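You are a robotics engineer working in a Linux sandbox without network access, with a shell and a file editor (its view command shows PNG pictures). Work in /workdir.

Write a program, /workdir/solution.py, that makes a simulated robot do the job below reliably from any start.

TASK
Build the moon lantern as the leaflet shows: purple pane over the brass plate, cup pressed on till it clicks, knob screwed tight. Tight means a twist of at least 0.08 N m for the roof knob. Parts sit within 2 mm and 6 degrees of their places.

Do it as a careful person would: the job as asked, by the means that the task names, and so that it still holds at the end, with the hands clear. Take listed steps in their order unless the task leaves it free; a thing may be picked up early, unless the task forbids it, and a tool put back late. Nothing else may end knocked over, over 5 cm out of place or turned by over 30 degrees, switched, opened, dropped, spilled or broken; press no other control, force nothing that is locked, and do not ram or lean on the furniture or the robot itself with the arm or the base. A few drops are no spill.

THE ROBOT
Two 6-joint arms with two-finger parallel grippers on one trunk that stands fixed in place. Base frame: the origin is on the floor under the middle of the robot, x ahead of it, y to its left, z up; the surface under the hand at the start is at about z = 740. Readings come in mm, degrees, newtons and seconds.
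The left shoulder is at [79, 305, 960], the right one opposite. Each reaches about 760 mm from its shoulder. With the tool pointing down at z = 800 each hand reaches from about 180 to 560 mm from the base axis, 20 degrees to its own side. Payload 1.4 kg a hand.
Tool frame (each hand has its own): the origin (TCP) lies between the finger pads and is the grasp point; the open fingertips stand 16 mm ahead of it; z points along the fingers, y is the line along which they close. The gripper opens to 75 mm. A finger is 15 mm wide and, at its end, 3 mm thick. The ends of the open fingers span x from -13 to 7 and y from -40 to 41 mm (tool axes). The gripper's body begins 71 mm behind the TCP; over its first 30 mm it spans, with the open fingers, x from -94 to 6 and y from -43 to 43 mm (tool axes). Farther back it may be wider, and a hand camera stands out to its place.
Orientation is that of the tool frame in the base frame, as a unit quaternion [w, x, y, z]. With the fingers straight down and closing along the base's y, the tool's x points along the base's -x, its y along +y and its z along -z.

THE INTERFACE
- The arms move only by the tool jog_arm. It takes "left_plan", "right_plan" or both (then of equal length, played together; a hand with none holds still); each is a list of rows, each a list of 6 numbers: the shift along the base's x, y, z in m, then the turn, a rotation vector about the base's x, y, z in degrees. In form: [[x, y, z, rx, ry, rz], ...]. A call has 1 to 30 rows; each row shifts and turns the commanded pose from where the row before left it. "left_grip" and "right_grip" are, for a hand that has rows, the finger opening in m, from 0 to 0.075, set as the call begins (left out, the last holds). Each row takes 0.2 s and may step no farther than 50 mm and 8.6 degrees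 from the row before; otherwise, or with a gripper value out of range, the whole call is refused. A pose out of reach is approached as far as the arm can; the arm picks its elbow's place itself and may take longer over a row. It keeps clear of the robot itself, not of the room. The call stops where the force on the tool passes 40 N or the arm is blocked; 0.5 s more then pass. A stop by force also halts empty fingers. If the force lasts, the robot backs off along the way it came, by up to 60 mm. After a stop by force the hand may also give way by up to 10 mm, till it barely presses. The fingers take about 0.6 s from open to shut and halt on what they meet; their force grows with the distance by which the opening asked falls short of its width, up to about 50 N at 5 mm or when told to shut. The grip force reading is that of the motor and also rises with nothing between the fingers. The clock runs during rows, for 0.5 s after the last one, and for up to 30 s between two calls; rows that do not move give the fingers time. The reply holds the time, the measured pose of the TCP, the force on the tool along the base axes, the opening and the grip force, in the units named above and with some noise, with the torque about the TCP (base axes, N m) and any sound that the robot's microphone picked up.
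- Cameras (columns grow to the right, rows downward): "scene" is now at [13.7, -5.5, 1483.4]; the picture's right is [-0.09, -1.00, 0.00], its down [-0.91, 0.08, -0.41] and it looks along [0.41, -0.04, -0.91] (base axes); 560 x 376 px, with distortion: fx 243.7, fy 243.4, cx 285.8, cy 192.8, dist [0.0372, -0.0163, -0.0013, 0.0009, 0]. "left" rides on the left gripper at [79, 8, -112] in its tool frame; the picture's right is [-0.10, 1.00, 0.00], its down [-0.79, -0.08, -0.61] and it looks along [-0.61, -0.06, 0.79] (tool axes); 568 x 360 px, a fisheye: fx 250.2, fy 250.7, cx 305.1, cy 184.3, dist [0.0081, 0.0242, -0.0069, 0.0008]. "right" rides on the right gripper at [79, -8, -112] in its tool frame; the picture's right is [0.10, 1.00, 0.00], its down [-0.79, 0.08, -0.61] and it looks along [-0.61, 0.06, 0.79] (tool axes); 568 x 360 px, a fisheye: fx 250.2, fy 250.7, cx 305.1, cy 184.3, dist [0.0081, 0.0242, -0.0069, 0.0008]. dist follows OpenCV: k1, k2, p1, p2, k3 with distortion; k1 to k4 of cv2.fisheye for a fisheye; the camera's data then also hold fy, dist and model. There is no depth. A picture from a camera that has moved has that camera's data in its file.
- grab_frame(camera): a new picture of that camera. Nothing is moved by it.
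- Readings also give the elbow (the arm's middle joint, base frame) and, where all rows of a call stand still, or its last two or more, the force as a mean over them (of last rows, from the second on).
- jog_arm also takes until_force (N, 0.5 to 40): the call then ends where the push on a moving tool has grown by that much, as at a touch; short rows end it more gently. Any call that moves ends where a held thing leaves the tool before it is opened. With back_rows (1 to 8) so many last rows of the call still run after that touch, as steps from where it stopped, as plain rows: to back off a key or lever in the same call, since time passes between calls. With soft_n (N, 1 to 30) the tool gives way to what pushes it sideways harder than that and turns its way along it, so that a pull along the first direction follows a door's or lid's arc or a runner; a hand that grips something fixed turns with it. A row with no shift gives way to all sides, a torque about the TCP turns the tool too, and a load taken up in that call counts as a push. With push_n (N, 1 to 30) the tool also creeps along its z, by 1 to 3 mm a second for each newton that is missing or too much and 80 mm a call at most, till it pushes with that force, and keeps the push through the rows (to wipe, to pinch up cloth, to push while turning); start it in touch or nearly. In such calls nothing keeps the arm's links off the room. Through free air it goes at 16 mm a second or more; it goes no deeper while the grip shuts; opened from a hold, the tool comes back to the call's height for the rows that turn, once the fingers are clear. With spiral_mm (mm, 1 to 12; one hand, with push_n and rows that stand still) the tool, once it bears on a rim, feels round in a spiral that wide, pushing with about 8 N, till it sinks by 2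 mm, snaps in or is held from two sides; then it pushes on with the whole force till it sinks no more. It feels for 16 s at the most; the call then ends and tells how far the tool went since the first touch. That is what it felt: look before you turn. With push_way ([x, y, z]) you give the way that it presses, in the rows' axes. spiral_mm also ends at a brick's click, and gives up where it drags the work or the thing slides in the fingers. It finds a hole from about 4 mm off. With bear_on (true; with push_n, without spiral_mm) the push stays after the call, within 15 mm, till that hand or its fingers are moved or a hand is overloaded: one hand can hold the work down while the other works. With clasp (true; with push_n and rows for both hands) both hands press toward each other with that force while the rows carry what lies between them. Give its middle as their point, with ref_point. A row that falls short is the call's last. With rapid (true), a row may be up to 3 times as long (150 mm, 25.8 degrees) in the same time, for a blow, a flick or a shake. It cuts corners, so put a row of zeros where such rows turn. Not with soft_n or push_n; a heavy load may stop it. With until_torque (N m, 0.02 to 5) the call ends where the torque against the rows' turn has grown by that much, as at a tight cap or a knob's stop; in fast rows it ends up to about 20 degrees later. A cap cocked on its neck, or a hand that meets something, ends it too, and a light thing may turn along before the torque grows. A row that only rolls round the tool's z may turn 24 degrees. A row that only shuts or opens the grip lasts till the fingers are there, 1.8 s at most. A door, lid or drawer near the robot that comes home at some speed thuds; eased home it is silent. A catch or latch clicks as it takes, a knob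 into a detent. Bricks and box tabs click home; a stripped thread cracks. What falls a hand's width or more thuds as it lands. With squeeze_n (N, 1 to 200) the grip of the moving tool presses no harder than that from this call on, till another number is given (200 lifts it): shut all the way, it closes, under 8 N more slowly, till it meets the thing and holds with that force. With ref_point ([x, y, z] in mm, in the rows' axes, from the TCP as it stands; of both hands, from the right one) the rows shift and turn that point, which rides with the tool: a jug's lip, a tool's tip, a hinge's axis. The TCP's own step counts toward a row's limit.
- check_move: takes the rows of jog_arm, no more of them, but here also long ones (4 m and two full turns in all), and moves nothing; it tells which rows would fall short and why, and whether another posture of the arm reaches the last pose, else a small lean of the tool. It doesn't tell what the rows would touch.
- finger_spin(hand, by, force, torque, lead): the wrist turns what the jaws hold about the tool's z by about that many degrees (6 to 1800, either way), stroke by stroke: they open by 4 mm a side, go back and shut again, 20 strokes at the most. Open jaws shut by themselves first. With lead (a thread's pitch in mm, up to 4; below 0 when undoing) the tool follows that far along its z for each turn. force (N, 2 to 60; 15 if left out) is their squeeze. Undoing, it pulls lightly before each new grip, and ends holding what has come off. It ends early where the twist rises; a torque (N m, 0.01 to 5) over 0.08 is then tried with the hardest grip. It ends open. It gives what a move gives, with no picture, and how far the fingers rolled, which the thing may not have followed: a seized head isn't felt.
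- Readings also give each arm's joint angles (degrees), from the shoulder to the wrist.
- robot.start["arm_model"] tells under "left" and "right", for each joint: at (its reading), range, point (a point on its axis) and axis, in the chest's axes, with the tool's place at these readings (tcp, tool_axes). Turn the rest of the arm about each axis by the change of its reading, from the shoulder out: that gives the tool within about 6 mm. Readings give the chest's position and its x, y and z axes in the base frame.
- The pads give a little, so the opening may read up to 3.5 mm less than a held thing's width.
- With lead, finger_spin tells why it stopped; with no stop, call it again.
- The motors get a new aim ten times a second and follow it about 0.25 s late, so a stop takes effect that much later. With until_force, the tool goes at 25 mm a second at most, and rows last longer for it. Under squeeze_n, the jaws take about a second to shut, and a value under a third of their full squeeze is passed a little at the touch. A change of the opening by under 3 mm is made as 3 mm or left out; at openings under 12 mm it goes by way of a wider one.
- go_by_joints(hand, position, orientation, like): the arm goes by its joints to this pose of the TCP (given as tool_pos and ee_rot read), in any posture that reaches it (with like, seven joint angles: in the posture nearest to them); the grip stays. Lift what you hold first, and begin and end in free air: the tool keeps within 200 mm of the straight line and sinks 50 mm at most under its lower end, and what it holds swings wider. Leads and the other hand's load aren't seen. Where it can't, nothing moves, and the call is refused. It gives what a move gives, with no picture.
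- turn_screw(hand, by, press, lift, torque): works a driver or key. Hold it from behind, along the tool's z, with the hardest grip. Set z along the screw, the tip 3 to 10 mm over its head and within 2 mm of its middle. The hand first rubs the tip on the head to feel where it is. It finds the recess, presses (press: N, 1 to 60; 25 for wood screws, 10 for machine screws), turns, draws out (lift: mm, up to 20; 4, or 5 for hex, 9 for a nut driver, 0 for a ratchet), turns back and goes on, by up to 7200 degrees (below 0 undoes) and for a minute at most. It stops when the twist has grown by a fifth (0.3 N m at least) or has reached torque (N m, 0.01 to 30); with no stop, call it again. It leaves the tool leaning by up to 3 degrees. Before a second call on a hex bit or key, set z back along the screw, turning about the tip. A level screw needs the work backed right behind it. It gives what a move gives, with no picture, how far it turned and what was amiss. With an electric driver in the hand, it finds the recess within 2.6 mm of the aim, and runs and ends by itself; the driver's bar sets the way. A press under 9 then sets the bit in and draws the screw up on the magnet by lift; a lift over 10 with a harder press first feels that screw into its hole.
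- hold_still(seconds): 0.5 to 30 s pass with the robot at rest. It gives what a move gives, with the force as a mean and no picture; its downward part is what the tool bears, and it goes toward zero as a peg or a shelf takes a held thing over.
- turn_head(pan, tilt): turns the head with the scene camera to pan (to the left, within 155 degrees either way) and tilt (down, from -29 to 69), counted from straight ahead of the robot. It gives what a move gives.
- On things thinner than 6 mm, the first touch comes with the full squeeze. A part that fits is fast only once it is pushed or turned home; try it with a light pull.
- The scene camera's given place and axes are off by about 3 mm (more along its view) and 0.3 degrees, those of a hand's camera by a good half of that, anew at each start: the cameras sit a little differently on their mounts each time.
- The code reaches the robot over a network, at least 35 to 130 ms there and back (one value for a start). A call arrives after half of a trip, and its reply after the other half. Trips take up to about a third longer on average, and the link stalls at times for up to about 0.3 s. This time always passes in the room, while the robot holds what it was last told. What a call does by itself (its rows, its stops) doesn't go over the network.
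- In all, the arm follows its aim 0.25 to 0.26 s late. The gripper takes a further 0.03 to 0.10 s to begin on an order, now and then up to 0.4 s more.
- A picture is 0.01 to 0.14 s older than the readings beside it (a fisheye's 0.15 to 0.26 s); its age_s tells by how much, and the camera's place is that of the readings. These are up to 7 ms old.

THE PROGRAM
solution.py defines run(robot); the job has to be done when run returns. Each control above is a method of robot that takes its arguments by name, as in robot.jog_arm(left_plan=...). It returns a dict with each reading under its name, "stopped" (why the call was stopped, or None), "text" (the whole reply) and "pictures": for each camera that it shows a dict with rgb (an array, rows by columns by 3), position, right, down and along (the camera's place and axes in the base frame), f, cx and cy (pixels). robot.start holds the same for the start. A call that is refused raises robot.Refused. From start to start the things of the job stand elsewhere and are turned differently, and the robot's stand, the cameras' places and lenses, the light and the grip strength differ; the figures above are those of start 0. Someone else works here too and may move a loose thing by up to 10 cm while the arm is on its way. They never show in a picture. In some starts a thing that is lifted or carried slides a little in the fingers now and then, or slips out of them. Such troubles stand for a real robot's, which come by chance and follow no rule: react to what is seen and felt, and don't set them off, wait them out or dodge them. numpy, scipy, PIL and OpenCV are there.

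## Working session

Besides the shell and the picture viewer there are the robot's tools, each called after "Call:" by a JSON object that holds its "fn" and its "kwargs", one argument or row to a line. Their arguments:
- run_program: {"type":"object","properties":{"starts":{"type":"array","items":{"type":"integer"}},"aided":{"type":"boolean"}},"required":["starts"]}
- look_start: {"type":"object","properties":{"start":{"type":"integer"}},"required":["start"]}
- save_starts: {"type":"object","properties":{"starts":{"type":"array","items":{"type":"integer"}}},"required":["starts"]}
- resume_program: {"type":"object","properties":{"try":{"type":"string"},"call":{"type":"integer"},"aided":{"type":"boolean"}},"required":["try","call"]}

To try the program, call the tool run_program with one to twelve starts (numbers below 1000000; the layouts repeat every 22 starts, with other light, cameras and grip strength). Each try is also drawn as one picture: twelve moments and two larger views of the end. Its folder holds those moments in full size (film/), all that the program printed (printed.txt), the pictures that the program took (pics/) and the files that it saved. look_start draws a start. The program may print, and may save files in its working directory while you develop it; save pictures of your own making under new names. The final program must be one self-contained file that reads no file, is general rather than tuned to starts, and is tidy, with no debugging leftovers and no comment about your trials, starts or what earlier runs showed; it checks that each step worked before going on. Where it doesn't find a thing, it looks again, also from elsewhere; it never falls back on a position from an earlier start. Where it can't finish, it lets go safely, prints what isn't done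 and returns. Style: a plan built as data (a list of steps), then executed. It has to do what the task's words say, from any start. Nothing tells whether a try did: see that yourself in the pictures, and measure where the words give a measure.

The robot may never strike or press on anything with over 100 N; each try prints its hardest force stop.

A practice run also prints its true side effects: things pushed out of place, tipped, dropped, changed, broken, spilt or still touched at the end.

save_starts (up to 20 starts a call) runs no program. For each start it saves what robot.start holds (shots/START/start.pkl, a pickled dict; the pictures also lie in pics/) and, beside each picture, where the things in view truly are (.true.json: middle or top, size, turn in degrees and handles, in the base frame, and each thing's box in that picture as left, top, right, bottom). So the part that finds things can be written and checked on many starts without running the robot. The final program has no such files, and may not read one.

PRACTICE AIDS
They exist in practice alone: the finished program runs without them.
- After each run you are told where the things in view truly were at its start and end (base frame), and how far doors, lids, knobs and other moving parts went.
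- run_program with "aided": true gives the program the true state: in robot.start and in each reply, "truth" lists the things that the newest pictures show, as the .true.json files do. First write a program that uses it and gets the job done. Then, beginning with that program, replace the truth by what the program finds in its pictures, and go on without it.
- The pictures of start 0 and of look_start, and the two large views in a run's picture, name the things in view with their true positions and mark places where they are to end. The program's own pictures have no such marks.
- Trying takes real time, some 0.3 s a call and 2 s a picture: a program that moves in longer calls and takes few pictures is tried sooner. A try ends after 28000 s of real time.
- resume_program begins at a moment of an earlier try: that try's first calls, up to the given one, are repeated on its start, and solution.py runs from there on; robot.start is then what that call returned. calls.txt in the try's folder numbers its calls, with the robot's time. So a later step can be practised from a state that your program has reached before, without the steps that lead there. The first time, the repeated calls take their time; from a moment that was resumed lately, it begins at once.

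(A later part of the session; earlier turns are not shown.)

Call:
{"fn": "run_program", "kwargs": {
  "starts": [78,86,100,101,102,103,104,105,106,107,108,109],
  "aided": true
}}

```text
start 78: the program ran to its end; ended at 1665 s after 683 calls; force stops 0; side effects: none; picture: runs/037_start78/film.png
truly, at the start (base frame, mm): lantern base middle [450.0, -210.0, 754.0], turned 77.0 degrees; battery candle middle [679.0, 119.0, 771.0], turned 127.0 degrees; grooved post middle [558.0, 305.0, 809.0], turned -90.0 degrees; grooved post middle [558.0, 245.0, 809.0], turned 0.0 degrees; grooved post middle [558.0, 185.0, 809.0], turned -90.0 degrees; grooved post middle [558.0, 125.0, 809.0], turned 0.0 degrees; lantern pane middle [526.0, -376.0, 797.0], turned -88.0 degrees; lantern pane middle [414.0, -380.0, 797.0], turned -88.0 degrees; lantern pane middle [582.0, -374.0, 797.0], turned -88.0 degrees; lantern pane middle [470.0, -378.0, 797.0], turned -88.0 degrees; lantern crown middle [465.0, -26.0, 746.0], turned -120.0 degrees; lantern roof middle [638.0, -219.0, 773.0], turned 136.0 degrees; candle cup middle [370.0, 215.0, 750.0], turned -128.0 degrees; roof knob middle [474.0, 330.0, 754.0], turned 41.0 degrees; pane holder middle [500.0, -377.0, 752.0], turned -88.0 degrees; post holder middle [558.0, 215.0, 750.0], turned -90.0 degrees
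truly, at the end (base frame, mm): lantern base middle [419.0, -36.0, 754.0], turned 60.0 degrees; grooved post middle [480.0, -19.0, 811.0], turned 150.0 degrees; grooved post middle [357.0, -52.0, 811.0], turned -30.0 degrees; grooved post middle [402.0, 26.0, 811.0], turned -120.0 degrees; grooved post middle [435.0, -97.0, 811.0], turned 60.0 degrees; lantern pane middle [441.0, 3.0, 811.0], turned -30.0 degrees; lantern pane middle [380.0, -13.0, 811.0], turned 60.0 degrees; lantern crown middle [419.0, -36.0, 868.0], turned -120.0 degrees; lantern roof middle [419.0, -36.0, 899.0], turned 59.0 degrees; roof knob middle [419.0, -36.0, 940.0], turned 102.0 degrees
undone 0

start 86: the program ran to its end; ended at 1353 s after 562 calls; force stops 0; side effects: none; picture: runs/037_start86/film.png
truly, at the start (base frame, mm): lantern base middle [363.0, -17.0, 754.0], turned -79.0 degrees; battery candle middle [414.0, 400.0, 771.0], turned -57.0 degrees; grooved post middle [392.0, 311.0, 809.0], turned -92.0 degrees; grooved post middle [390.0, 251.0, 809.0], turned -2.0 degrees; grooved post middle [388.0, 191.0, 809.0], turned -92.0 degrees; grooved post middle [386.0, 131.0, 809.0], turned -2.0 degrees; lantern pane middle [447.0, -378.0, 797.0], turned -92.0 degrees; lantern pane middle [335.0, -373.0, 797.0], turned -92.0 degrees; lantern pane middle [503.0, -380.0, 797.0], turned -92.0 degrees; lantern pane middle [391.0, -376.0, 797.0], turned -92.0 degrees; lantern crown middle [268.0, 357.0, 746.0], turned 175.0 degrees; lantern roof middle [425.0, -204.0, 773.0], turned 137.0 degrees; candle cup middle [534.0, -72.0, 750.0], turned -100.0 degrees; roof knob middle [500.0, 11.0, 754.0], turned -64.0 degrees; pane holder middle [421.0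, -377.0, 752.0], turned -92.0 degrees; post holder middle [389.0, 221.0, 750.0], turned -92.0 degrees
truly, at the end (base frame, mm): lantern base middle [301.0, -41.0, 754.0], turned -87.0 degrees; grooved post middle [348.0, -83.0, 811.0], turned 93.0 degrees; grooved post middle [254.0, 2.0, 811.0], turned -87.0 degrees; grooved post middle [344.0, 6.0, 811.0], turned -177.0 degrees; grooved post middle [259.0, -88.0, 811.0], turned 3.0 degrees; lantern pane middle [256.0, -43.0, 811.0], turned 93.0 degrees; lantern pane middle [303.0, -86.0, 811.0], turned 3.0 degrees; lantern pane middle [346.0, -39.0, 811.0], turned 93.0 degrees; lantern pane middle [299.0, 4.0, 811.0], turned 3.0 degrees; lantern crown middle [301.0, -41.0, 868.0], turned 3.0 degrees; lantern roof middle [301.0, -41.0, 899.0], turned 92.0 degrees; roof knob middle [301.0, -41.0, 940.0], turned 122.0 degrees; pane holder middle [421.0, -377.0, 752.0], turned -92.0 degrees
undone 0

start 100: the program ran to its end; ended at 1618 s after 650 calls; force stops 0; side effects: none; picture: runs/037_start100/film.png
truly, at the start (base frame, mm): lantern base middle [450.0, -210.0, 754.0], turned 77.0 degrees; battery candle middle [679.0, 119.0, 771.0], turned 127.0 degrees; grooved post middle [558.0, 305.0, 809.0], turned -90.0 degrees; grooved post middle [558.0, 245.0, 809.0], turned 0.0 degrees; grooved post middle [558.0, 185.0, 809.0], turned -90.0 degrees; grooved post middle [558.0, 125.0, 809.0], turned 0.0 degrees; lantern pane middle [526.0, -376.0, 797.0], turned -88.0 degrees; lantern pane middle [414.0, -380.0, 797.0], turned -88.0 degrees; lantern pane middle [582.0, -374.0, 797.0], turned -88.0 degrees; lantern pane middle [470.0, -378.0, 797.0], turned -88.0 degrees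; lantern crown middle [465.0, -26.0, 746.0], turned -120.0 degrees; lantern roof middle [638.0, -219.0, 773.0], turned 136.0 degrees; candle cup middle [370.0, 215.0, 750.0], turned -128.0 degrees; roof knob middle [474.0, 330.0, 754.0], turned 41.0 degrees; pane holder middle [500.0, -377.0, 752.0], turned -88.0 degrees; post holder middle [558.0, 215.0, 750.0], turned -90.0 degrees
truly, at the end (base frame, mm): lantern base middle [403.0, -35.0, 754.0], turned 76.0 degrees; grooved post middle [458.0, -3.0, 811.0], turned 166.0 degrees; grooved post middle [348.0, -67.0, 811.0], turned -14.0 degrees; grooved post middle [371.0, 20.0, 811.0], turned -104.0 degrees; lantern pane middle [415.0, 8.0, 811.0], turned -15.0 degrees; lantern pane middle [360.0, -24.0, 811.0], turned 75.0 degrees; lantern crown middle [403.0, -35.0, 868.0], turned -105.0 degrees; lantern roof middle [403.0, -35.0, 899.0], turned 74.0 degrees; roof knob middle [403.0, -35.0, 940.0], turned 131.0 degrees
undone 0

start 101: the program ran to its end; ended at 1764 s after 741 calls; force stops 0; side effects: none; picture: runs/037_start101/film.png
truly, at the start (base frame, mm): lantern base middle [487.0, -3.0, 754.0], turned -92.0 degrees; battery candle middle [319.0, 488.0, 771.0], turned 59.0 degrees; grooved post middle [436.0, 315.0, 809.0], turned -93.0 degrees; grooved post middle [432.0, 255.0, 809.0], turned -3.0 degrees; grooved post middle [428.0, 195.0, 809.0], turned -93.0 degrees; grooved post middle [425.0, 135.0, 809.0], turned -3.0 degrees; lantern pane middle [514.0, -392.0, 797.0], turned -111.0 degrees; lantern pane middle [409.0, -353.0, 797.0], turned -111.0 degrees; lantern pane middle [567.0, -412.0, 797.0], turned -111.0 degrees; lantern pane middle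 [462.0, -373.0, 797.0], turned -111.0 degrees; lantern crown middle [310.0, 65.0, 746.0], turned -178.0 degrees; lantern roof middle [452.0, -184.0, 773.0], turned 63.0 degrees; candle cup middle [578.0, 113.0, 750.0], turned 50.0 degrees; roof knob middle [404.0, 441.0, 754.0], turned -37.0 degrees; pane holder middle [490.0, -383.0, 752.0], turned -111.0 degrees; post holder middle [430.0, 225.0, 750.0], turned -93.0 degrees
truly, at the end (base frame, mm): lantern base middle [321.0, -56.0, 754.0], turned -127.0 degrees; grooved post middle [384.0, -48.0, 811.0], turned 143.0 degrees; grooved post middle [329.0, -119.0, 811.0], turned 53.0 degrees; grooved post middle [312.0, 7.0, 811.0], turned -127.0 degrees; grooved post middle [257.0, -64.0, 811.0], turned -37.0 degrees; lantern pane middle [285.0, -28.0, 811.0], turned -128.0 degrees; lantern pane middle [348.0, -20.0, 811.0], turned 142.0 degrees; lantern crown middle [320.0, -56.0, 868.0], turned 142.0 degrees; lantern roof middle [320.0, -56.0, 899.0], turned 51.0 degrees; roof knob middle [320.0, -56.0, 940.0], turned 155.0 degrees
Trying to set the candle in: the candle is not where it was.
Trying to put the knob on: the knob does not go in.
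undone 0

start 102: the program ran to its end; ended at 1435 s after 609 calls; force stops 0; side effects: none; picture: runs/037_start102/film.png
truly, at the start (base frame, mm): lantern base middle [356.0, 50.0, 754.0], turned 91.0 degrees; battery candle middle [654.0, 278.0, 771.0], turned 174.0 degrees; grooved post middle [479.0, 351.0, 809.0], turned -97.0 degrees; grooved post middle [471.0, 291.0, 809.0], turned -7.0 degrees; grooved post middle [463.0, 232.0, 809.0], turned -97.0 degrees; grooved post middle [456.0, 172.0, 809.0], turned -7.0 degrees; lantern pane middle [499.0, -276.0, 797.0], turned -92.0 degrees; lantern pane middle [387.0, -273.0, 797.0], turned -92.0 degrees; lantern pane middle [555.0, -278.0, 797.0], turned -92.0 degrees; lantern pane middle [443.0, -275.0, 797.0], turned -92.0 degrees; lantern crown middle [341.0, 288.0, 746.0], turned -86.0 degrees; lantern roof middle [472.0, -127.0, 773.0], turned -94.0 degrees; candle cup middle [490.0, 72.0, 750.0], turned -111.0 degrees; roof knob middle [474.0, 513.0, 754.0], turned 123.0 degrees; pane holder middle [473.0, -275.0, 752.0], turned -92.0 degrees; post holder middle [467.0, 262.0, 750.0], turned -97.0 degrees
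truly, at the end (base frame, mm): lantern base middle [313.0, -45.0, 754.0], turned 91.0 degrees; grooved post middle [359.0, -90.0, 811.0], turned 91.0 degrees; grooved post middle [268.0, -1.0, 811.0], turned -89.0 degrees; grooved post middle [358.0, 0.0, 811.0], turned -179.0 degrees; grooved post middle [269.0, -91.0, 811.0], turned 1.0 degrees; lantern pane middle [358.0, -45.0, 811.0], turned -89.0 degrees; lantern pane middle [313.0, -1.0, 811.0], turned -179.0 degrees; lantern pane middle [268.0, -46.0, 811.0], turned -89.0 degrees; lantern crown middle [313.0, -45.0, 868.0], turned -179.0 degrees; lantern roof middle [314.0, -45.0, 899.0], turned -89.0 degrees
Trying to put the knob on: the knob has not stayed in its place.
Trying to put the knob on: the knob is not where it was.
Trying to put the knob on: the knob is nowhere to be seen.
Trying to put the knob on: the knob is nowhere to be seen.
Trying to put the knob on: the knob is not where it was.
Trying to put the knob on: the knob is not where it was.
undone 2

start 103: the program ran to its end; ended at 1614 s after 675 calls; force stops 0; side effects: none; picture: runs/037_start103/film.png
truly, at the start (base frame, mm): lantern base middle [480.0, -35.0, 754.0], turned -21.0 degrees; battery candle middle [307.0, 335.0, 771.0], turned 60.0 degrees; grooved post middle [464.0, 281.0, 809.0], turned -92.0 degrees; grooved post middle [462.0, 221.0, 809.0], turned -2.0 degrees; grooved post middle [459.0, 161.0, 809.0], turned -92.0 degrees; grooved post middle [457.0, 101.0, 809.0], turned -2.0 degrees; lantern pane middle [468.0, -399.0, 797.0], turned -80.0 degrees; lantern pane middle [357.0, -419.0, 797.0], turned -80.0 degrees; lantern pane middle [523.0, -389.0, 797.0], turned -80.0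 degrees; lantern pane middle [412.0, -409.0, 797.0], turned -80.0 degrees; lantern crown middle [342.0, 181.0, 746.0], turned 93.0 degrees; lantern roof middle [522.0, -223.0, 773.0], turned -139.0 degrees; candle cup middle [336.0, -196.0, 750.0], turned 99.0 degrees; roof knob middle [325.0, 13.0, 754.0], turned 19.0 degrees; pane holder middle [442.0, -404.0, 752.0], turned -80.0 degrees; post holder middle [461.0, 191.0, 750.0], turned -92.0 degrees
truly, at the end (base frame, mm): lantern base middle [322.0, -131.0, 754.0], turned -34.0 degrees; grooved post middle [384.0, -119.0, 811.0], turned 146.0 degrees; grooved post middle [259.0, -143.0, 811.0], turned -34.0 degrees; grooved post middle [310.0, -69.0, 811.0], turned -124.0 degrees; lantern pane middle [347.0, -94.0, 811.0], turned -35.0 degrees; lantern pane middle [284.0, -106.0, 811.0], turned 55.0 degrees; lantern crown middle [322.0, -131.0, 868.0], turned -35.0 degrees; lantern roof middle [322.0, -131.0, 899.0], turned 145.0 degrees; roof knob middle [322.0, -131.0, 940.0], turned 175.0 degrees; pane holder middle [442.0, -404.0, 752.0], turned -80.0 degrees
Trying to put the knob on: the knob does not go in.
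undone 0

start 104: the program ran to its end; ended at 1497 s after 654 calls; force stops 0; side effects: none; picture: runs/037_start104/film.png
truly, at the start (base frame, mm): lantern base middle [551.0, -71.0, 754.0], turned -56.0 degrees; battery candle middle [322.0, 241.0, 771.0], turned -77.0 degrees; grooved post middle [571.0, 254.0, 809.0], turned -78.0 degrees; grooved post middle [583.0, 195.0, 809.0], turned 12.0 degrees; grooved post middle [596.0, 136.0, 809.0], turned -78.0 degrees; grooved post middle [608.0, 77.0, 809.0], turned 12.0 degrees; lantern pane middle [477.0, -412.0, 797.0], turned -115.0 degrees; lantern pane middle [376.0, -364.0, 797.0], turned -115.0 degrees; lantern pane middle [528.0, -436.0, 797.0], turned -115.0 degrees; lantern pane middle [427.0, -388.0, 797.0], turned -115.0 degrees; lantern crown middle [447.0, 163.0, 746.0], turned -94.0 degrees; lantern roof middle [494.0, -234.0, 773.0], turned -2.0 degrees; candle cup middle [388.0, -145.0, 750.0], turned -40.0 degrees; roof knob middle [538.0, 349.0, 754.0], turned -33.0 degrees; pane holder middle [454.0, -401.0, 752.0], turned -115.0 degrees; post holder middle [590.0, 165.0, 750.0], turned -78.0 degrees
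truly, at the end (base frame, mm): lantern base middle [383.0, -29.0, 754.0], turned -111.0 degrees; grooved post middle [358.0, 30.0, 811.0], turned -111.0 degrees; grooved post middle [325.0, -54.0, 811.0], turned -21.0 degrees; grooved post middle [442.0, -4.0, 811.0], turned 159.0 degrees; lantern pane middle [342.0, -12.0, 811.0], turned -112.0 degrees; lantern pane middle [400.0, 13.0, 811.0], turned 158.0 degrees; lantern crown middle [383.0, -29.0, 868.0], turned -112.0 degrees; lantern roof middle [383.0, -29.0, 899.0], turned 67.0 degrees; roof knob middle [383.0, -29.0, 940.0], turned 171.0 degrees; pane holder middle [454.0, -401.0, 752.0], turned -115.0 degrees
undone 0

start 105: the program ran to its end; ended at 896 s after 382 calls; force stops 0; side effects: none; picture: runs/037_start105/film.png
truly, at the start (base frame, mm): lantern base middle [490.0, 0.0, 754.0], turned -90.0 degrees; battery candle middle [499.0, 400.0, 771.0], turned -122.0 degrees; grooved post middle [526.0, 299.0, 809.0], turned -90.0 degrees; grooved post middle [526.0, 239.0, 809.0], turned 0.0 degrees; grooved post middle [526.0, 179.0, 809.0], turned -90.0 degrees; grooved post middle [526.0, 119.0, 809.0], turned 0.0 degrees; lantern pane middle [500.0, -311.0, 797.0], turned -90.0 degrees; lantern pane middle [388.0, -310.0, 797.0], turned -90.0 degrees; lantern pane middle [556.0, -311.0, 797.0], turned -90.0 degrees; lantern pane middle [444.0, -311.0, 797.0], turned -90.0 degrees; lantern crown middle [385.0, 195.0, 746.0], turned 30.0 degrees; lantern roof middle [471.0, -164.0, 773.0], turned -139.0 degrees; candle cup middle [356.0, 26.0, 750.0], turned 75.0 degrees; roof knob middle [616.0, 144.0, 754.0], turned -12.0 degrees; pane holder middle [474.0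, -311.0, 752.0], turned -90.0 degrees; post holder middle [526.0, 209.0, 750.0], turned -90.0 degrees
truly, at the end (base frame, mm): lantern base middle [357.0, 1.0, 754.0], turned -93.0 degrees; battery candle middle [357.0, 1.0, 802.0], turned 170.0 degrees; grooved post middle [314.0, 49.0, 811.0], turned -93.0 degrees; grooved post middle [309.0, -41.0, 811.0], turned -4.0 degrees; grooved post middle [470.0, 56.0, 750.0], turned -3.0 degrees; grooved post middle [399.0, -47.0, 811.0], turned 87.0 degrees; lantern pane middle [312.0, 4.0, 811.0], turned 87.0 degrees; lantern pane middle [354.0, -44.0, 811.0], turned -3.0 degrees; lantern pane middle [556.0, -311.0, 797.0], turned -90.0 degrees; lantern pane middle [364.0, 97.0, 760.0], turned 0.0 degrees; lantern crown middle [385.0, 195.0, 746.0], turned 30.0 degrees; lantern roof middle [471.0, -164.0, 773.0], turned -139.0 degrees; candle cup middle [357.0, 1.0, 772.0], turned 86.0 degrees; roof knob middle [616.0, 144.0, 754.0], turned -12.0 degrees; pane holder middle [474.0, -311.0, 752.0], turned -90.0 degrees
Trying to slide the yellow pane in: the yellow has not stayed in its place.
Trying to slide the yellow pane in: the yellow is lost.
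Trying to slide the yellow pane in: the yellow is lost.
Trying to slide the yellow pane in: the yellow is lost.
Trying to slide the yellow pane in: the yellow is lost.
undone 7

start 106: the program ran to its end; ended at 1436 s after 591 calls; force stops 0; side effects: none; picture: runs/037_start106/film.png
truly, at the start (base frame, mm): lantern base middle [583.0, 1.0, 754.0], turned 5.0 degrees; battery candle middle [404.0, 475.0, 771.0], turned 32.0 degrees; grooved post middle [408.0, 294.0, 809.0], turned -107.0 degrees; grooved post middle [390.0, 236.0, 809.0], turned -17.0 degrees; grooved post middle [373.0, 179.0, 809.0], turned -107.0 degrees; grooved post middle [356.0, 121.0, 809.0], turned -17.0 degrees; lantern pane middle [499.0, -345.0, 797.0], turned -67.0 degrees; lantern pane middle [395.0, -388.0, 797.0], turned -67.0 degrees; lantern pane middle [550.0, -323.0, 797.0], turned -67.0 degrees; lantern pane middle [447.0, -366.0, 797.0], turned -67.0 degrees; lantern crown middle [586.0, 213.0, 746.0], turned 72.0 degrees; lantern roof middle [498.0, -159.0, 773.0], turned -89.0 degrees; candle cup middle [391.0, 2.0, 750.0], turned 102.0 degrees; roof knob middle [527.0, 383.0, 754.0], turned -8.0 degrees; pane holder middle [475.0, -355.0, 752.0], turned -67.0 degrees; post holder middle [382.0, 207.0, 750.0], turned -107.0 degrees
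truly, at the end (base frame, mm): lantern base middle [373.0, -7.0, 754.0], turned -10.0 degrees; grooved post middle [336.0, 45.0, 811.0], turned -99.0 degrees; grooved post middle [425.0, 29.0, 811.0], turned 171.0 degrees; grooved post middle [321.0, -44.0, 811.0], turned -9.0 degrees; lantern pane middle [381.0, 37.0, 811.0], turned -10.0 degrees; lantern pane middle [328.0, 0.0, 811.0], turned 80.0 degrees; lantern crown middle [373.0, -7.0, 868.0], turned -10.0 degrees; lantern roof middle [373.0, -7.0, 899.0], turned -101.0 degrees; roof knob middle [373.0, -7.0, 940.0], turned 139.0 degrees
undone 0

start 107: the program ran to its end; ended at 1461 s after 592 calls; force stops 0; side effects: none; picture: runs/037_start107/film.png
truly, at the start (base frame, mm): lantern base middle [440.0, 50.0, 754.0], turned -90.0 degrees; battery candle middle [315.0, 355.0, 771.0], turned 112.0 degrees; grooved post middle [454.0, 380.0, 809.0], turned -88.0 degrees; grooved post middle [456.0, 320.0, 809.0], turned 2.0 degrees; grooved post middle [458.0, 260.0, 809.0], turned -88.0 degrees; grooved post middle [459.0, 200.0, 809.0], turned 2.0 degrees; lantern pane middle [447.0, -284.0, 797.0], turned -86.0 degrees; lantern pane middle [335.0, -292.0, 797.0], turned -86.0 degrees; lantern pane middle [503.0, -280.0, 797.0], turned -86.0 degrees; lantern pane middle [391.0, -288.0, 797.0], turned -86.0 degrees; lantern crown middle [346.0, 217.0, 746.0], turned 86.0 degrees; lantern roof middle [552.0, -102.0, 773.0], turned -180.0 degrees; candle cup middle [558.0, 329.0, 750.0], turned 8.0 degrees; roof knob middle [422.0, 484.0, 754.0], turned -58.0 degrees; pane holder middle [421.0, -286.0, 752.0], turned -86.0 degrees; post holder middle [457.0, 290.0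, 750.0], turned -88.0 degrees
truly, at the end (base frame, mm): lantern base middle [328.0, -73.0, 754.0], turned -110.0 degrees; grooved post middle [301.0, -16.0, 811.0], turned -110.0 degrees; grooved post middle [385.0, -47.0, 811.0], turned 160.0 degrees; grooved post middle [270.0, -100.0, 811.0], turned -20.0 degrees; lantern pane middle [285.0, -58.0, 811.0], turned 69.0 degrees; lantern pane middle [343.0, -31.0, 811.0], turned -21.0 degrees; lantern crown middle [328.0, -73.0, 868.0], turned -21.0 degrees; lantern roof middle [328.0, -73.0, 899.0], turned 159.0 degrees; roof knob middle [328.0, -73.0, 940.0], turned 98.0 degrees
Trying to put the knob on: the left hand cannot reach [325. -62. 947.].
undone 0

start 108: the program ran to its end; ended at 1462 s after 631 calls; force stops 0; side effects: none; picture: runs/037_start108/film.png
truly, at the start (base frame, mm): lantern base middle [363.0, -17.0, 754.0], turned -79.0 degrees; battery candle middle [414.0, 400.0, 771.0], turned -57.0 degrees; grooved post middle [392.0, 311.0, 809.0], turned -92.0 degrees; grooved post middle [390.0, 251.0, 809.0], turned -2.0 degrees; grooved post middle [388.0, 191.0, 809.0], turned -92.0 degrees; grooved post middle [386.0, 131.0, 809.0], turned -2.0 degrees; lantern pane middle [447.0, -378.0, 797.0], turned -92.0 degrees; lantern pane middle [335.0, -373.0, 797.0], turned -92.0 degrees; lantern pane middle [503.0, -380.0, 797.0], turned -92.0 degrees; lantern pane middle [391.0, -376.0, 797.0], turned -92.0 degrees; lantern crown middle [268.0, 357.0, 746.0], turned 175.0 degrees; lantern roof middle [425.0, -204.0, 773.0], turned 137.0 degrees; candle cup middle [534.0, -72.0, 750.0], turned -100.0 degrees; roof knob middle [500.0, 11.0, 754.0],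 turned -64.0 degrees; pane holder middle [421.0, -377.0, 752.0], turned -92.0 degrees; post holder middle [389.0, 221.0, 750.0], turned -92.0 degrees
truly, at the end (base frame, mm): lantern base middle [305.0, -35.0, 754.0], turned -106.0 degrees; grooved post middle [336.0, -90.0, 811.0], turned 74.0 degrees; grooved post middle [274.0, 21.0, 811.0], turned -106.0 degrees; grooved post middle [361.0, -4.0, 811.0], turned 164.0 degrees; grooved post middle [249.0, -65.0, 811.0], turned -16.0 degrees; lantern pane middle [262.0, -22.0, 811.0], turned 74.0 degrees; lantern pane middle [292.0, -78.0, 811.0], turned -16.0 degrees; lantern pane middle [348.0, -47.0, 811.0], turned 74.0 degrees; lantern pane middle [317.0, 8.0, 811.0], turned -16.0 degrees; lantern crown middle [305.0, -35.0, 868.0], turned -17.0 degrees; lantern roof middle [305.0, -35.0, 899.0], turned 73.0 degrees; roof knob middle [305.0, -35.0, 940.0], turned 64.0 degrees; pane holder middle [421.0, -377.0, 752.0], turned -92.0 degrees
undone 0

start 109: the program ran to its end; ended at 1396 s after 575 calls; force stops 0; side effects: none; picture: runs/037_start109/film.png
truly, at the start (base frame, mm): lantern base middle [528.0, -73.0, 754.0], turned -9.0 degrees; battery candle middle [372.0, 195.0, 771.0], turned 55.0 degrees; grooved post middle [536.0, 298.0, 809.0], turned -113.0 degrees; grooved post middle [512.0, 242.0, 809.0], turned -23.0 degrees; grooved post middle [489.0, 187.0, 809.0], turned -113.0 degrees; grooved post middle [465.0, 132.0, 809.0], turned -23.0 degrees; lantern pane middle [440.0, -385.0, 797.0], turned -70.0 degrees; lantern pane middle [334.0, -423.0, 797.0], turned -70.0 degrees; lantern pane middle [492.0, -366.0, 797.0], turned -70.0 degrees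; lantern pane middle [387.0, -404.0, 797.0], turned -70.0 degrees; lantern crown middle [338.0, 72.0, 746.0], turned 96.0 degrees; lantern roof middle [372.0, -194.0, 773.0], turned -172.0 degrees; candle cup middle [241.0, -74.0, 750.0], turned -163.0 degrees; roof knob middle [430.0, 393.0, 754.0], turned -100.0 degrees; pane holder middle [415.0, -394.0, 752.0], turned -70.0 degrees; post holder middle [501.0, 215.0, 750.0], turned -113.0 degrees
truly, at the end (base frame, mm): lantern base middle [324.0, -10.0, 754.0], turned -13.0 degrees; grooved post middle [378.0, 24.0, 811.0], turned 167.0 degrees; grooved post middle [290.0, 44.0, 811.0], turned -103.0 degrees; grooved post middle [270.0, -44.0, 811.0], turned -13.0 degrees; lantern pane middle [334.0, 34.0, 811.0], turned -13.0 degrees; lantern pane middle [280.0, 0.0, 811.0], turned 77.0 degrees; lantern crown middle [324.0, -10.0, 868.0], turned 77.0 degrees; lantern roof middle [324.0, -10.0, 899.0], turned 166.0 degrees; roof knob middle [324.0, -10.0, 940.0], turned 111.0 degrees; pane holder middle [415.0, -394.0, 752.0], turned -70.0 degrees
undone 0
```

```bash
cd /workdir; python audit.py 037 | cut -c1-200; for s in 101 103; do echo == $s; awk '/PLAN knob/{p=1} p' runs/037_start$s/notes.txt | grep -v "line\|travel" | head -34 | cut -c1-150; done
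```

```text
00 panes@650 0,-45,0 45,-1,0 0,44,0 -45,0,0 posts 1 0,0,772 0,0,802 snap 1 T [0.06, 0.42] [0, 0, 16] 21 B 1 S 0 R 1 N 1 miss 10.0 cpu 79
01 panes@565 1,-45,0 46,-1,0 1,44,0 -44,0,0 posts 1 0,0,772 0,0,802 snap 1 T [-0.09, 0.46] [0, 1, 20] 12 B 16 S 4 R 3 N 0 miss 10.0 cpu 103
02 panes@593 -1,-45,0 44,-1,0 0,45,0 -45,0,0 posts 1 0,0,772 0,0,802 snap 1 T [] [] 0 B 1 S 0 R 1 N 0 miss 10.0 cpu 133
03 panes@508 -1,-45,0 44,1,0 -1,45,0 -46,0,0 posts 1 0,0,772 -1,1,802 snap 1 T [0.45, 0.46] [0, 3, 25] 13 B 14 S 0 R 2 N 0 miss 10.0 cpu 87
04 panes@654 -1,-44,0 44,-1,0 0,45,0 -45,1,0 posts 1 0,0,772 -1,0,802 snap 1 T [0.09, 0.47] [0, 0, 10] 17 B 5 S 1 R 2 N 1 miss 10.0 cpu 85
05 panes@382 -1,-45,0 45,-1,0 301,215,-14 -96,2,-51 posts 164 0,0,772 0,0,802 snap 1 T [] [] 0 B 2 S 3 R 0 N 0 miss 10.0 cpu 65
06 panes@591 0,-46,0 45,0,0 0,45,0 -46,-1,0 posts 1 0,0,772 -1,0,802 snap 1 T [0.17, 0.44] [0, 0, 15] 19 B 0 S 2 R 1 N 0 miss 10.0 cpu 77
07 panes@439 1,-45,0 46,1,0 0,45,0 -45,0,0 posts 1 0,0,772 0,0,802 snap 1 T [0.17, 0.45] [0, 0, 21] 12 B 4 S 5 R 1 N 0 miss 10.0 cpu 79
08 panes@631 -1,-45,0 45,-1,0 0,45,0 -45,0,0 posts 1 0,0,772 -1,0,802 snap 1 T [0.33, 0.41] [0, 1, 7] 26 B 1 S 4 R 1 N 0 miss 10.0 cpu 84
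09 panes@575 0,-45,0 45,0,0 0,45,0 -45,0,0 posts 0 0,0,772 0,0,802 snap 1 T [0.06, 0.32] [0, 0, 18] 15 B 1 S 0 R 1 N 0 miss 10.0 cpu 73
78 panes@683 0,-45,0 45,0,0 0,45,0 -45,0,0 posts 1 0,0,772 0,0,802 snap 1 T [0.41, 0.37] [0, 5, 7] 26 B 0 S 2 R 1 N 1 miss 10.0 cpu 85
86 panes@562 0,-45,0 45,0,0 0,45,0 -45,0,0 posts 0 0,0,772 0,0,802 snap 1 T [0.08, 0.43] [0, 0, 7] 12 B 0 S 2 R 1 N 0 miss 10.0 cpu 77
== 101
[445] PLAN knob 5.33 left 90.0
[447] pick knob [-1.9,-0.2,0.6]
[450]   at [2.4,-3.2,-2.0]
[451]   at [1.4,-0.6,-0.2]
[453]   width 27.2
[455]      SAG knob 6.0
[460]      low: orange 0.33(0.3)
[462]      low: orange 0.33(0.3)
[465]      dip [[0.5,-1.0]] [5.4]
[466]      dip [[1.2,-1.1]] [5.0]
[466]    BLOCKED 0.0 0.0 base(327,-52,754/-107/0) crow(327,-53,868/163/0) roof(327,-53,898/73/0) knob(328,-54,944/131/135)
[470]      dip [[0.7,-0.4]] [5.6]
[471]      dip [[1.2,-1.4]] [5.2]
[471]    BLOCKED 0.0 0.0 base(327,-52,754/-107/0) crow(327,-53,868/163/0) roof(327,-53,898/73/0) knob(328,-53,944/125/134)
[476]      low: orange 0.32(0.3)
[480]      dip [[0.6,-0.3]] [5.3]
[481]      dip [[1.4,-0.6]] [5.0]
[481]    BLOCKED 1.5 0.0 base(327,-52,754/-107/0) crow(327,-53,868/163/0) roof(327,-53,899/73/0) knob(329,-54,944/126/135)
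[489]      dip [[1.2,-1.3]] [5.5]
[490]      dip [[1.8,-2.0]] [4.9]
[491]      dip [[2.4,-1.0]] [4.5]
[491]    BLOCKED -1.5 0.0 base(327,-52,754/-107/0) crow(327,-53,868/163/0) roof(327,-53,898/73/0) knob(327,-55,944/125/134)
[494]      low: orange 0.33(0.3)
[496]      low: orange 0.33(0.3)
[497]      dip [[1.3,-0.8]] [5.1]
[498]      dip [[1.9,-1.0]] [4.8]
[498]    BLOCKED 0.0 1.2 base(327,-52,754/-107/0) crow(327,-53,868/163/0) roof(327,-53,899/73/0) knob(329,-54,944/126/134)
[504]      dip [[1.3,-0.2]] [5.3]
[505]      dip [[2.1,-0.7]] [4.8]
[506]      dip [[2.5,-1.2]] [4.4]
[506]    BLOCKED 0.0 -1.2 base(327,-52,754/-107/0) crow(327,-53,868/163/0) roof(327,-53,898/73/0) knob(329,-56,944/126/134)
[509]      low: orange 0.34(0.3)
[512]      low: orange 0.34(0.3)
[513]      dip [[1.3,0.2]] [4.9]
== 103
[382] PLAN knob inf None None
[382] RELAY knob 3.94 right [299.2,208.8,754.0] beat inf
[386] pick knob [5.0,0.5,1.6]
[391]   at [0.2,-0.4,0.1]
[393]   width 27.3
[399]    sink 5.62 3.1
[400]    sink 3.1 2.84
[401]    sink 2.84 2.35
[405]      SHIFTED knob 0.4 0.82
[405]    confirm knob 0.82
[405]    error [0.0,0.0,0.0,0.0,0.0,0.0]
[409] inspected knob [-0.2,-0.7,-0.6] ['knob(325,242,752/38/130)']
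[409] PLAN knob 4.64 left 90.0
[411] pick knob [-0.0,3.0,1.1]
[414]   at [0.3,-0.3,-0.2]
[416]   width 26.8
[424]      dip [[-0.1,-0.0]] [1.4]
[425]      dip [[0.8,-0.6]] [1.1]
[425]    BLOCKED 0.0 0.0 base(328,-131,754/-6/0) crow(327,-131,868/-6/0) roof(328,-130,899/174/0) knob(331,-135,945/70/101)
[429]      dip [[0.8,-0.1]] [1.3]
[430]      dip [[1.1,-0.3]] [1.2]
[430]    BLOCKED 0.0 0.0 base(328,-131,754/-6/0) crow(327,-131,868/-6/0) roof(328,-130,898/174/0) knob(332,-135,945/71/101)
[436]      dip [[1.1,0.2]] [1.4]
[437]      dip [[1.6,-0.1]] [1.0]
[437]    BLOCKED 1.5 0.0 base(328,-131,754/-6/0) crow(328,-131,868/-6/0) roof(328,-130,898/174/0) knob(332,-134,945/71/101)
[441]      dip [[0.6,-1.0]] [1.3]
[442]      dip [[1.4,-1.3]] [0.7]
[443]      dip [[1.7,-1.3]] [0.5]
[443]    BLOCKED -1.5 0.0 base(328,-131,754/-6/0) crow(328,-131,868/-6/0) roof(328,-130,898/174/0) knob(333,-137,944/70/100)
[450]      dip [[0.5,-0.1]] [1.3]
[451]      dip [[1.4,-0.5]] [0.9]
[451]    BLOCKED 0.0 1.2 base(328,-131,754/-6/0) crow(328,-131,868/-6/0) roof(328,-130,898/174/0) knob(331,-136,945/71/101)
[457]      dip [[0.5,-1.3]] [1.2]
[458]      dip [[1.4,-1.0]] [0.9]
```

```bash
cd /workdir && awk '/PLAN knob/{p=1} p' runs/037_start102/notes.txt | head -60 | sed 's/base(.*crow/crow/' | cut -c1-170; echo ==105; awk '/PLAN yellow/{p=1} p' runs/037_start105/notes.txt | head -75 | cut -c1-230
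```

```text
[393] PLAN knob inf None None
[393] RELAY knob 4.28 left [311.2,248.8,754.0] beat inf
[393] travel left [483.0,493.0,799.0] 1 0
[395] pick knob [-2.4,-1.3,2.3]
[398]   at [2.6,2.1,-2.1]
[399]   at [0.7,0.3,0.2]
[401]   width 27.2
[403] travel left [316.0,257.0,778.0] 2 0
[407]    sink 4.08 0.56
[408]    sink 0.56 0.38
[412]    confirm knob 0.7
[412] travel left [311.0,270.0,834.0] 1 0
[414]    confirm knob 0.61
[414]    error [0.0,0.0,0.0,0.0,0.0,0.0]
[414] travel left [311.0,269.0,834.0] 1 0
[416] inspected knob [0.0,0.0,1.0] ['knob(308,258,752/-143/130)']
[416] PLAN knob 2.53 right 45.0
[416] travel left [130.0,560.0,1000.0] 1 0
[417] travel right [290.0,234.0,788.0] 2 0
[420]      SHIFTED knob 0.48 0.75
[420] pick knob [16.3,2.1,-5.1]
[425]   at [-0.9,-2.3,0.9]
[426]   at [0.3,0.3,-0.1]
[428]   width 26.7
[430] travel right [310.0,-48.0,969.0] 2 0
[433]     line [[-2.1,0.7]] [4.9]
[434]     line [[-2.1,0.4]] [4.7]
[435]     line [[-0.4,1.0]] [4.2]
[436]     line [[-1.0,1.2]] [4.3]
[437]     line [[-1.9,1.1]] [6.4]
[438]     line [[-0.6,-0.3]] [4.2]
[439]     line [[-0.4,-0.6]] [4.2]
[440]      dip [[-0.2,-0.6]] [-3.2]
[441]    press 2 [-1.7,-1.0,0.7,-1.1,0.8,0.1] crow(313,-45,868/-179/0) roof(314,-45,899/-89/0) knob(305,-55,940/-157/129)
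[442]    press 2 [-1.3,-1.4,0.4,-1.2,0.8,0.0] crow(313,-45,868/-179/0) roof(314,-45,899/-89/0) knob(305,-55,940/-157/129)
[445]    >> jog_arm ['heard: thud']
[446]      low: knob 0.27(0.8)
[446]    confirm knob 0.27
[446] travel right [284.0,-72.0,1014.0] 1 0
[448]      low: knob 0.21(1.0)
[448]    confirm knob 0.21
[448] travel right [130.0,-560.0,1000.0] 1 0
[449] travel left [284.0,-15.0,1014.0] 1 0
[451]      low: knob 0.25(0.9)
[451]    confirm knob 0.25
[451] TROUBLE the knob has not stayed in its place 
[452] travel left [130.0,560.0,1000.0] 1 0
[455] RECOVER {'pane rack': 0.69, 'post rack': 0.82, 'base': 0.84} None
[455] ==== MARK find the knob cpu 68
[461] travel left [290.0,220.0,890.0] 1 10.0
[463] travel left [130.0,560.0,1000.0] 1 0
[464] travel right [290.0,-220.0,890.0] 1 10.0
[466] travel right [130.0,-560.0,1000.0] 1 0
[467] travel left [290.0,440.0,890.0] 1 10.0
[469] travel left [130.0,560.0,1000.0] 1 0
[470] travel right [290.0,-440.0,890.0] 1 10.0
[472] travel right [130.0,-560.0,1000.0] 1 0
[473] travel left [485.0,20.0,879.0] 1 10.0
[475] travel left [500.0,225.0,887.0] 1 10.0
[477]      low: base 0.37(0.3)
==105
[285] PLAN yellow 2.04 right 20.0
[285] travel right [441.0,-293.0,883.0] 2 0
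[287] pick yellow [1.6,2.9,-2.6]
[290]   at [-2.2,-1.1,0.5]
[291]   at [-0.4,0.1,-0.6]
[293]   width 3.0
[295] travel right [349.0,40.0,969.0] 3 0
[298]     line [[-0.4,1.8],[0.2,1.5]] [14.5,4.3]
[299]     line [[-1.6,2.9],[-1.0,2.4]] [14.7,4.2]
[300]     line [[-0.4,1.8],[0.1,1.5]] [13.8,3.0]
[301]     line [[0.9,0.4],[1.5,0.5]] [15.0,4.6]
[302]     line [[-0.2,0.7],[0.4,0.9]] [14.4,3.8]
[303]     line [[-0.2,1.1],[0.3,1.3]] [16.2,5.6]
[304]     line [[0.3,-0.1],[0.7,-0.0]] [16.0,4.9]
[305]      SAG yellow 5.0
[305]     line [[-0.6,-1.6],[-0.3,-1.4]] [10.3,-1.3]
[306]     line [[-0.4,-0.3],[0.0,-0.4]] [15.6,4.6]
[307]     line [[-1.0,0.0],[-0.4,-0.1]] [15.2,4.5]
[308]      dip [[-1.5,0.1],[-0.7,0.2]] [6.9,-2.8]
[309]      dip [[-0.9,-0.8],[-0.0,-0.5]] [3.0,-6.3]
[310]      dip [[-1.5,-0.4],[-0.5,0.1]] [-2.2,-11.1]
[311]      dip [[-1.5,-0.8],[-0.5,-0.3]] [-2.4,-11.3]
[311]    BLOCKED 0.0 0.0 pane(356,41,905/1/8)
[313]     line [[-1.8,0.2],[-1.4,0.3]] [16.3,5.2]
[314]     line [[-1.5,-0.2],[-1.0,0.1]] [15.9,5.0]
[315]     line [[-1.1,0.5],[-0.6,0.5]] [18.3,7.2]
[316]     line [[-0.0,-0.9],[0.5,-0.9]] [14.8,4.1]
[317]     line [[0.8,0.3],[1.3,0.5]] [15.9,4.9]
[318]     line [[0.9,-0.8],[1.3,-0.6]] [15.3,4.4]
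[319]     line [[-1.3,0.4],[-0.9,0.5]] [15.7,4.5]
[320]     line [[-0.9,-0.6],[-0.4,-0.4]] [15.7,4.7]
[321]     line [[0.7,0.2],[1.2,0.1]] [15.9,5.2]
[322]     line [[-0.3,1.0],[0.2,0.7]] [15.8,5.0]
[323]     line [[-0.6,1.3],[-0.2,1.0]] [15.5,4.2]
[324]     line [[-0.8,-0.7],[-0.3,-0.9]] [15.2,4.4]
[325]     line [[1.1,-0.7],[1.6,-0.2]] [16.3,5.3]
[326]     line [[0.2,-0.2],[0.7,-0.2]] [16.2,5.1]
[327]     line [[-0.1,-0.1],[0.3,-0.1]] [15.9,4.9]
[328]      dip [[-0.9,0.2],[-0.2,0.5]] [5.4,-4.5]
[329]      dip [[-1.1,-0.0],[-0.1,0.6]] [-3.0,-11.9]
[330]      dip [[-1.4,-0.4],[-0.5,0.2]] [-3.2,-12.2]
[331]    down [-6.1,-1.7,97.0,-0.6,1.3,0.1] base(359,-4,754/-90/0) post(407,42,812/-180/4) pane(314,-5,811/90/0) pane(365,43,910/0/3)
[332]    down [-36.0,-27.8,88.0,-5.9,7.9,-0.4] base(361,-2,766/-90/9) post(325,47,825/-91/9) post(425,55,812/177/23) pane(325,2,828/90/9) pane(391,64,902/-1/12)
[333]    down [-3.0,-3.5,2.5,-0.7,0.6,0.1] base(357,1,754/-93/0) post(313,49,811/-93/2) pane(310,4,811/87/2) pane(363,44,815/0/3)
[334]    press 3 [-2.0,-1.2,-0.6,-0.4,0.4,0.1] base(357,1,754/-93/0) post(312,49,811/-93/2) pane(310,4,811/87/2) pane(362,43,813/0/3)
[335]    press 3 [-1.8,-1.4,-0.7,-0.4,0.4,0.1] base(357,1,754/-93/0) post(312,49,811/-93/2) pane(310,4,811/87/2) pane(362,43,812/0/3)
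[339]      low: post 3 0.27(0.4)
[339]    confirm yellow None
[339] travel right [130.0,-560.0,1000.0] 2 0
[340] travel left [360.0,45.0,891.0] 1 0
[342]      low: yellow 0.27(0.4) post 3 0.22(0.8)
[342]    confirm yellow 0.27
[342] travel left [337.0,69.0,937.0] 1 0
[344]      low: yellow 0.32(0.4) post 3 0.22(0.5)
[344]    confirm yellow 0.32
[344] TROUBLE the yellow has not stayed in its place 
[345] travel left [130.0,560.0,1000.0] 1 0
[348]      low: post 3 0.30(1.0) post 4 0.43(0.9) cup 0.34(0.3) knob 0.30(1.0)
[348] RECOVER {'pane rack': 0.87, 'post rack': 0.89, 'roof': 0.93, 'base': 0.6, 'crown': 0.86, 'knob': 0.3} None
[350]      low: post 3 0.30(1.0) post 4 0.43(0.9)
[350] LOCATED knob scene [617.6,142.7,754.0]
[350] ==== MARK slide the yellow pane in cpu 59
[350] travel right [447.0,-312.0,877.0] 1 0
[352]      low: yellow 0.25(0.6)
[352] travel right [447.0,-312.0,877.0] 2 0
[355]      low: yellow 0.20(0.6)
[355] TROUBLE the yellow is lost 
[356] travel right [130.0,-560.0,1000.0] 1 0
[359]      low: post 3 0.29(1.0) post 4 0.43(0.9) cup 0.33(0.3)
[359] RECOVER {'pane rack': 0.87, 'post rack': 0.88, 'roof': 0.93, 'base': 0.6, 'crown': 0.85, 'knob': 0.96} None
[359] ==== MARK slide the yellow pane in cpu 60
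[359] travel right [447.0,-312.0,877.0] 1 0
[361]      low: yellow 0.23(0.5)
[361] travel right [447.0,-312.0,877.0] 2 0
[364]      low: yellow 0.19(0.8)
```

```bash
cd /workdir && cat > t56.py <<'E'
import glob,numpy as np
D={0:[],1:[],2:[]}
for f in glob.glob('runs/03[3457]*/notes.txt'):
    k=0
    for l in open(f):
        if ']      dip ' in l: k=0; last=l.split()[-1]
        if ']    down ' in l:
            v=eval(l.split()[2]); D[k].append((round(v[2]-[88,45.5,3][k],1),v[0],v[1],last,f[5:17],l.split()[0])); k+=1
for k in D:
    A=np.array([d[:3] for d in D[k]]); print(k,len(A),np.percentile(A[:,0],[0,5,50,95,99]).round(1),'x',np.percentile(abs(A[:,1]),[50,95,99]).round(1),'y',np.percentile(abs(A[:,2]),[50,95,99]).round(1)); print(sorted(D[k])[-4:])
print(np.percentile([eval(d[3])[0] if abs(eval(d[3])[0])<abs(eval(d[3])[1]) else eval(d[3])[1] for d in D[0]],[0,5,25,50,75,95,100]))
E
python t56.py; grep -h "inspected" runs/037*/notes.txt | cut -c1-100; grep -c inspected runs/03[345]*/notes.txt | awk -F: '{s+=$2} END{print s}'
```

```text
0 157 [-2.1 -1.2  0.5  2.1  3.7] x [0.6 1.8 3.4] y [0.5 1.6 2. ]
[(3.2, 3.1, 1.6, '[-13.0,-4.0]', '035_start73/', '[318]'), (3.6, 0.3, -0.0, '[-4.2,-13.1]', '033_start56/', '[396]'), (3.8, -0.7, 0.4, '[-3.1,-10.7]', '035_start85/', '[270]'), (9.0, -6.1, -1.7, '[-3.2,-12.2]', '037_start105', '[331]')]
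1 157 [-7.5 -2.   0.3  1.8  3. ] x [0.5 1.7 2.2] y [0.4 1.2 1.6]
[(2.5, 1.7, -0.9, '[-3.4,-12.2]', '034_start61/', '[307]'), (2.9, -0.6, -0.8, '[-3.1,-10.7]', '035_start85/', '[271]'), (3.1, -1.4, -0.4, '[-4.2,-13.1]', '033_start56/', '[397]'), (42.5, -36.0, -27.8, '[-3.2,-12.2]', '037_start105', '[332]')]
2 157 [-2.2 -1.2  0.9  2.3  2.9] x [0.4 1.6 2.4] y [0.4 1.2 1.9]
[(2.9, -1.6, -0.1, '[-3.1,-10.7]', '035_start85/', '[272]'), (2.9, -0.0, 0.0, '[-14.6,-6.4]', '035_start73/', '[356]'), (3.0, -0.3, 0.5, '[-4.9,-13.7]', '034_start61/', '[337]'), (3.7, -0.7, 0.6, '[-13.0,-4.0]', '035_start73/', '[320]')]
[-7.7  -6.42 -5.2  -4.4  -3.7  -3.2  -3.  ]
[466] inspected knob [0.8,0.6,0.0] ['knob(474,330,754/41/90)']
[445] inspected knob [-0.5,0.6,-0.6] ['knob(404,441,754/-37/90)']
[577] inspected knob [0.1,-0.8,-0.6] ['knob(289,228,752/62/130)']
[599] inspected knob [-0.1,0.8,-0.6] ['knob(288,213,752/37/129)']
[393] inspected knob [0.3,-0.7,-0.6] ['knob(474,513,754/123/90)']
[416] inspected knob [0.0,0.0,1.0] ['knob(308,258,752/-143/130)']
[382] inspected knob [0.7,0.3,-0.6] ['knob(325,13,754/19/90)']
[409] inspected knob [-0.2,-0.7,-0.6] ['knob(325,242,752/38/130)']
[522] inspected knob [-0.3,1.0,-0.0] ['knob(290,199,754/17/90)']
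[467] inspected knob [0.8,-0.6,0.0] ['knob(538,349,754/-33/90)']
[489] inspected knob [0.0,1.0,0.0] ['knob(334,380,754/0/90)']
[388] inspected knob [1.0,-0.1,0.0] ['knob(527,383,754/-8/90)']
[411] inspected knob [-0.0,1.0,0.0] ['knob(328,397,754/0/90)']
[398] inspected knob [-0.4,0.7,-0.6] ['knob(422,484,754/-58/90)']
[453] inspected knob [0.2,0.8,-0.6] ['knob(268,190,752/99/129)']
[388] inspected knob [0.4,-0.9,0.0] ['knob(500,11,754/-64/90)']
[411] inspected knob [-0.0,-1.0,-0.0] ['knob(276,182,754/0/90)']
[426] inspected knob [-0.2,-1.0,-0.0] ['knob(430,393,754/-100/90)']
[465] inspected knob [0.8,0.6,-0.0] ['knob(474,330,754/41/90)']
[399] inspected knob [0.4,-0.9,0.0] ['knob(500,11,754/-64/90)']
[421] inspected knob [-0.0,-1.0,0.0] ['knob(270,175,754/179/90)']
42
```

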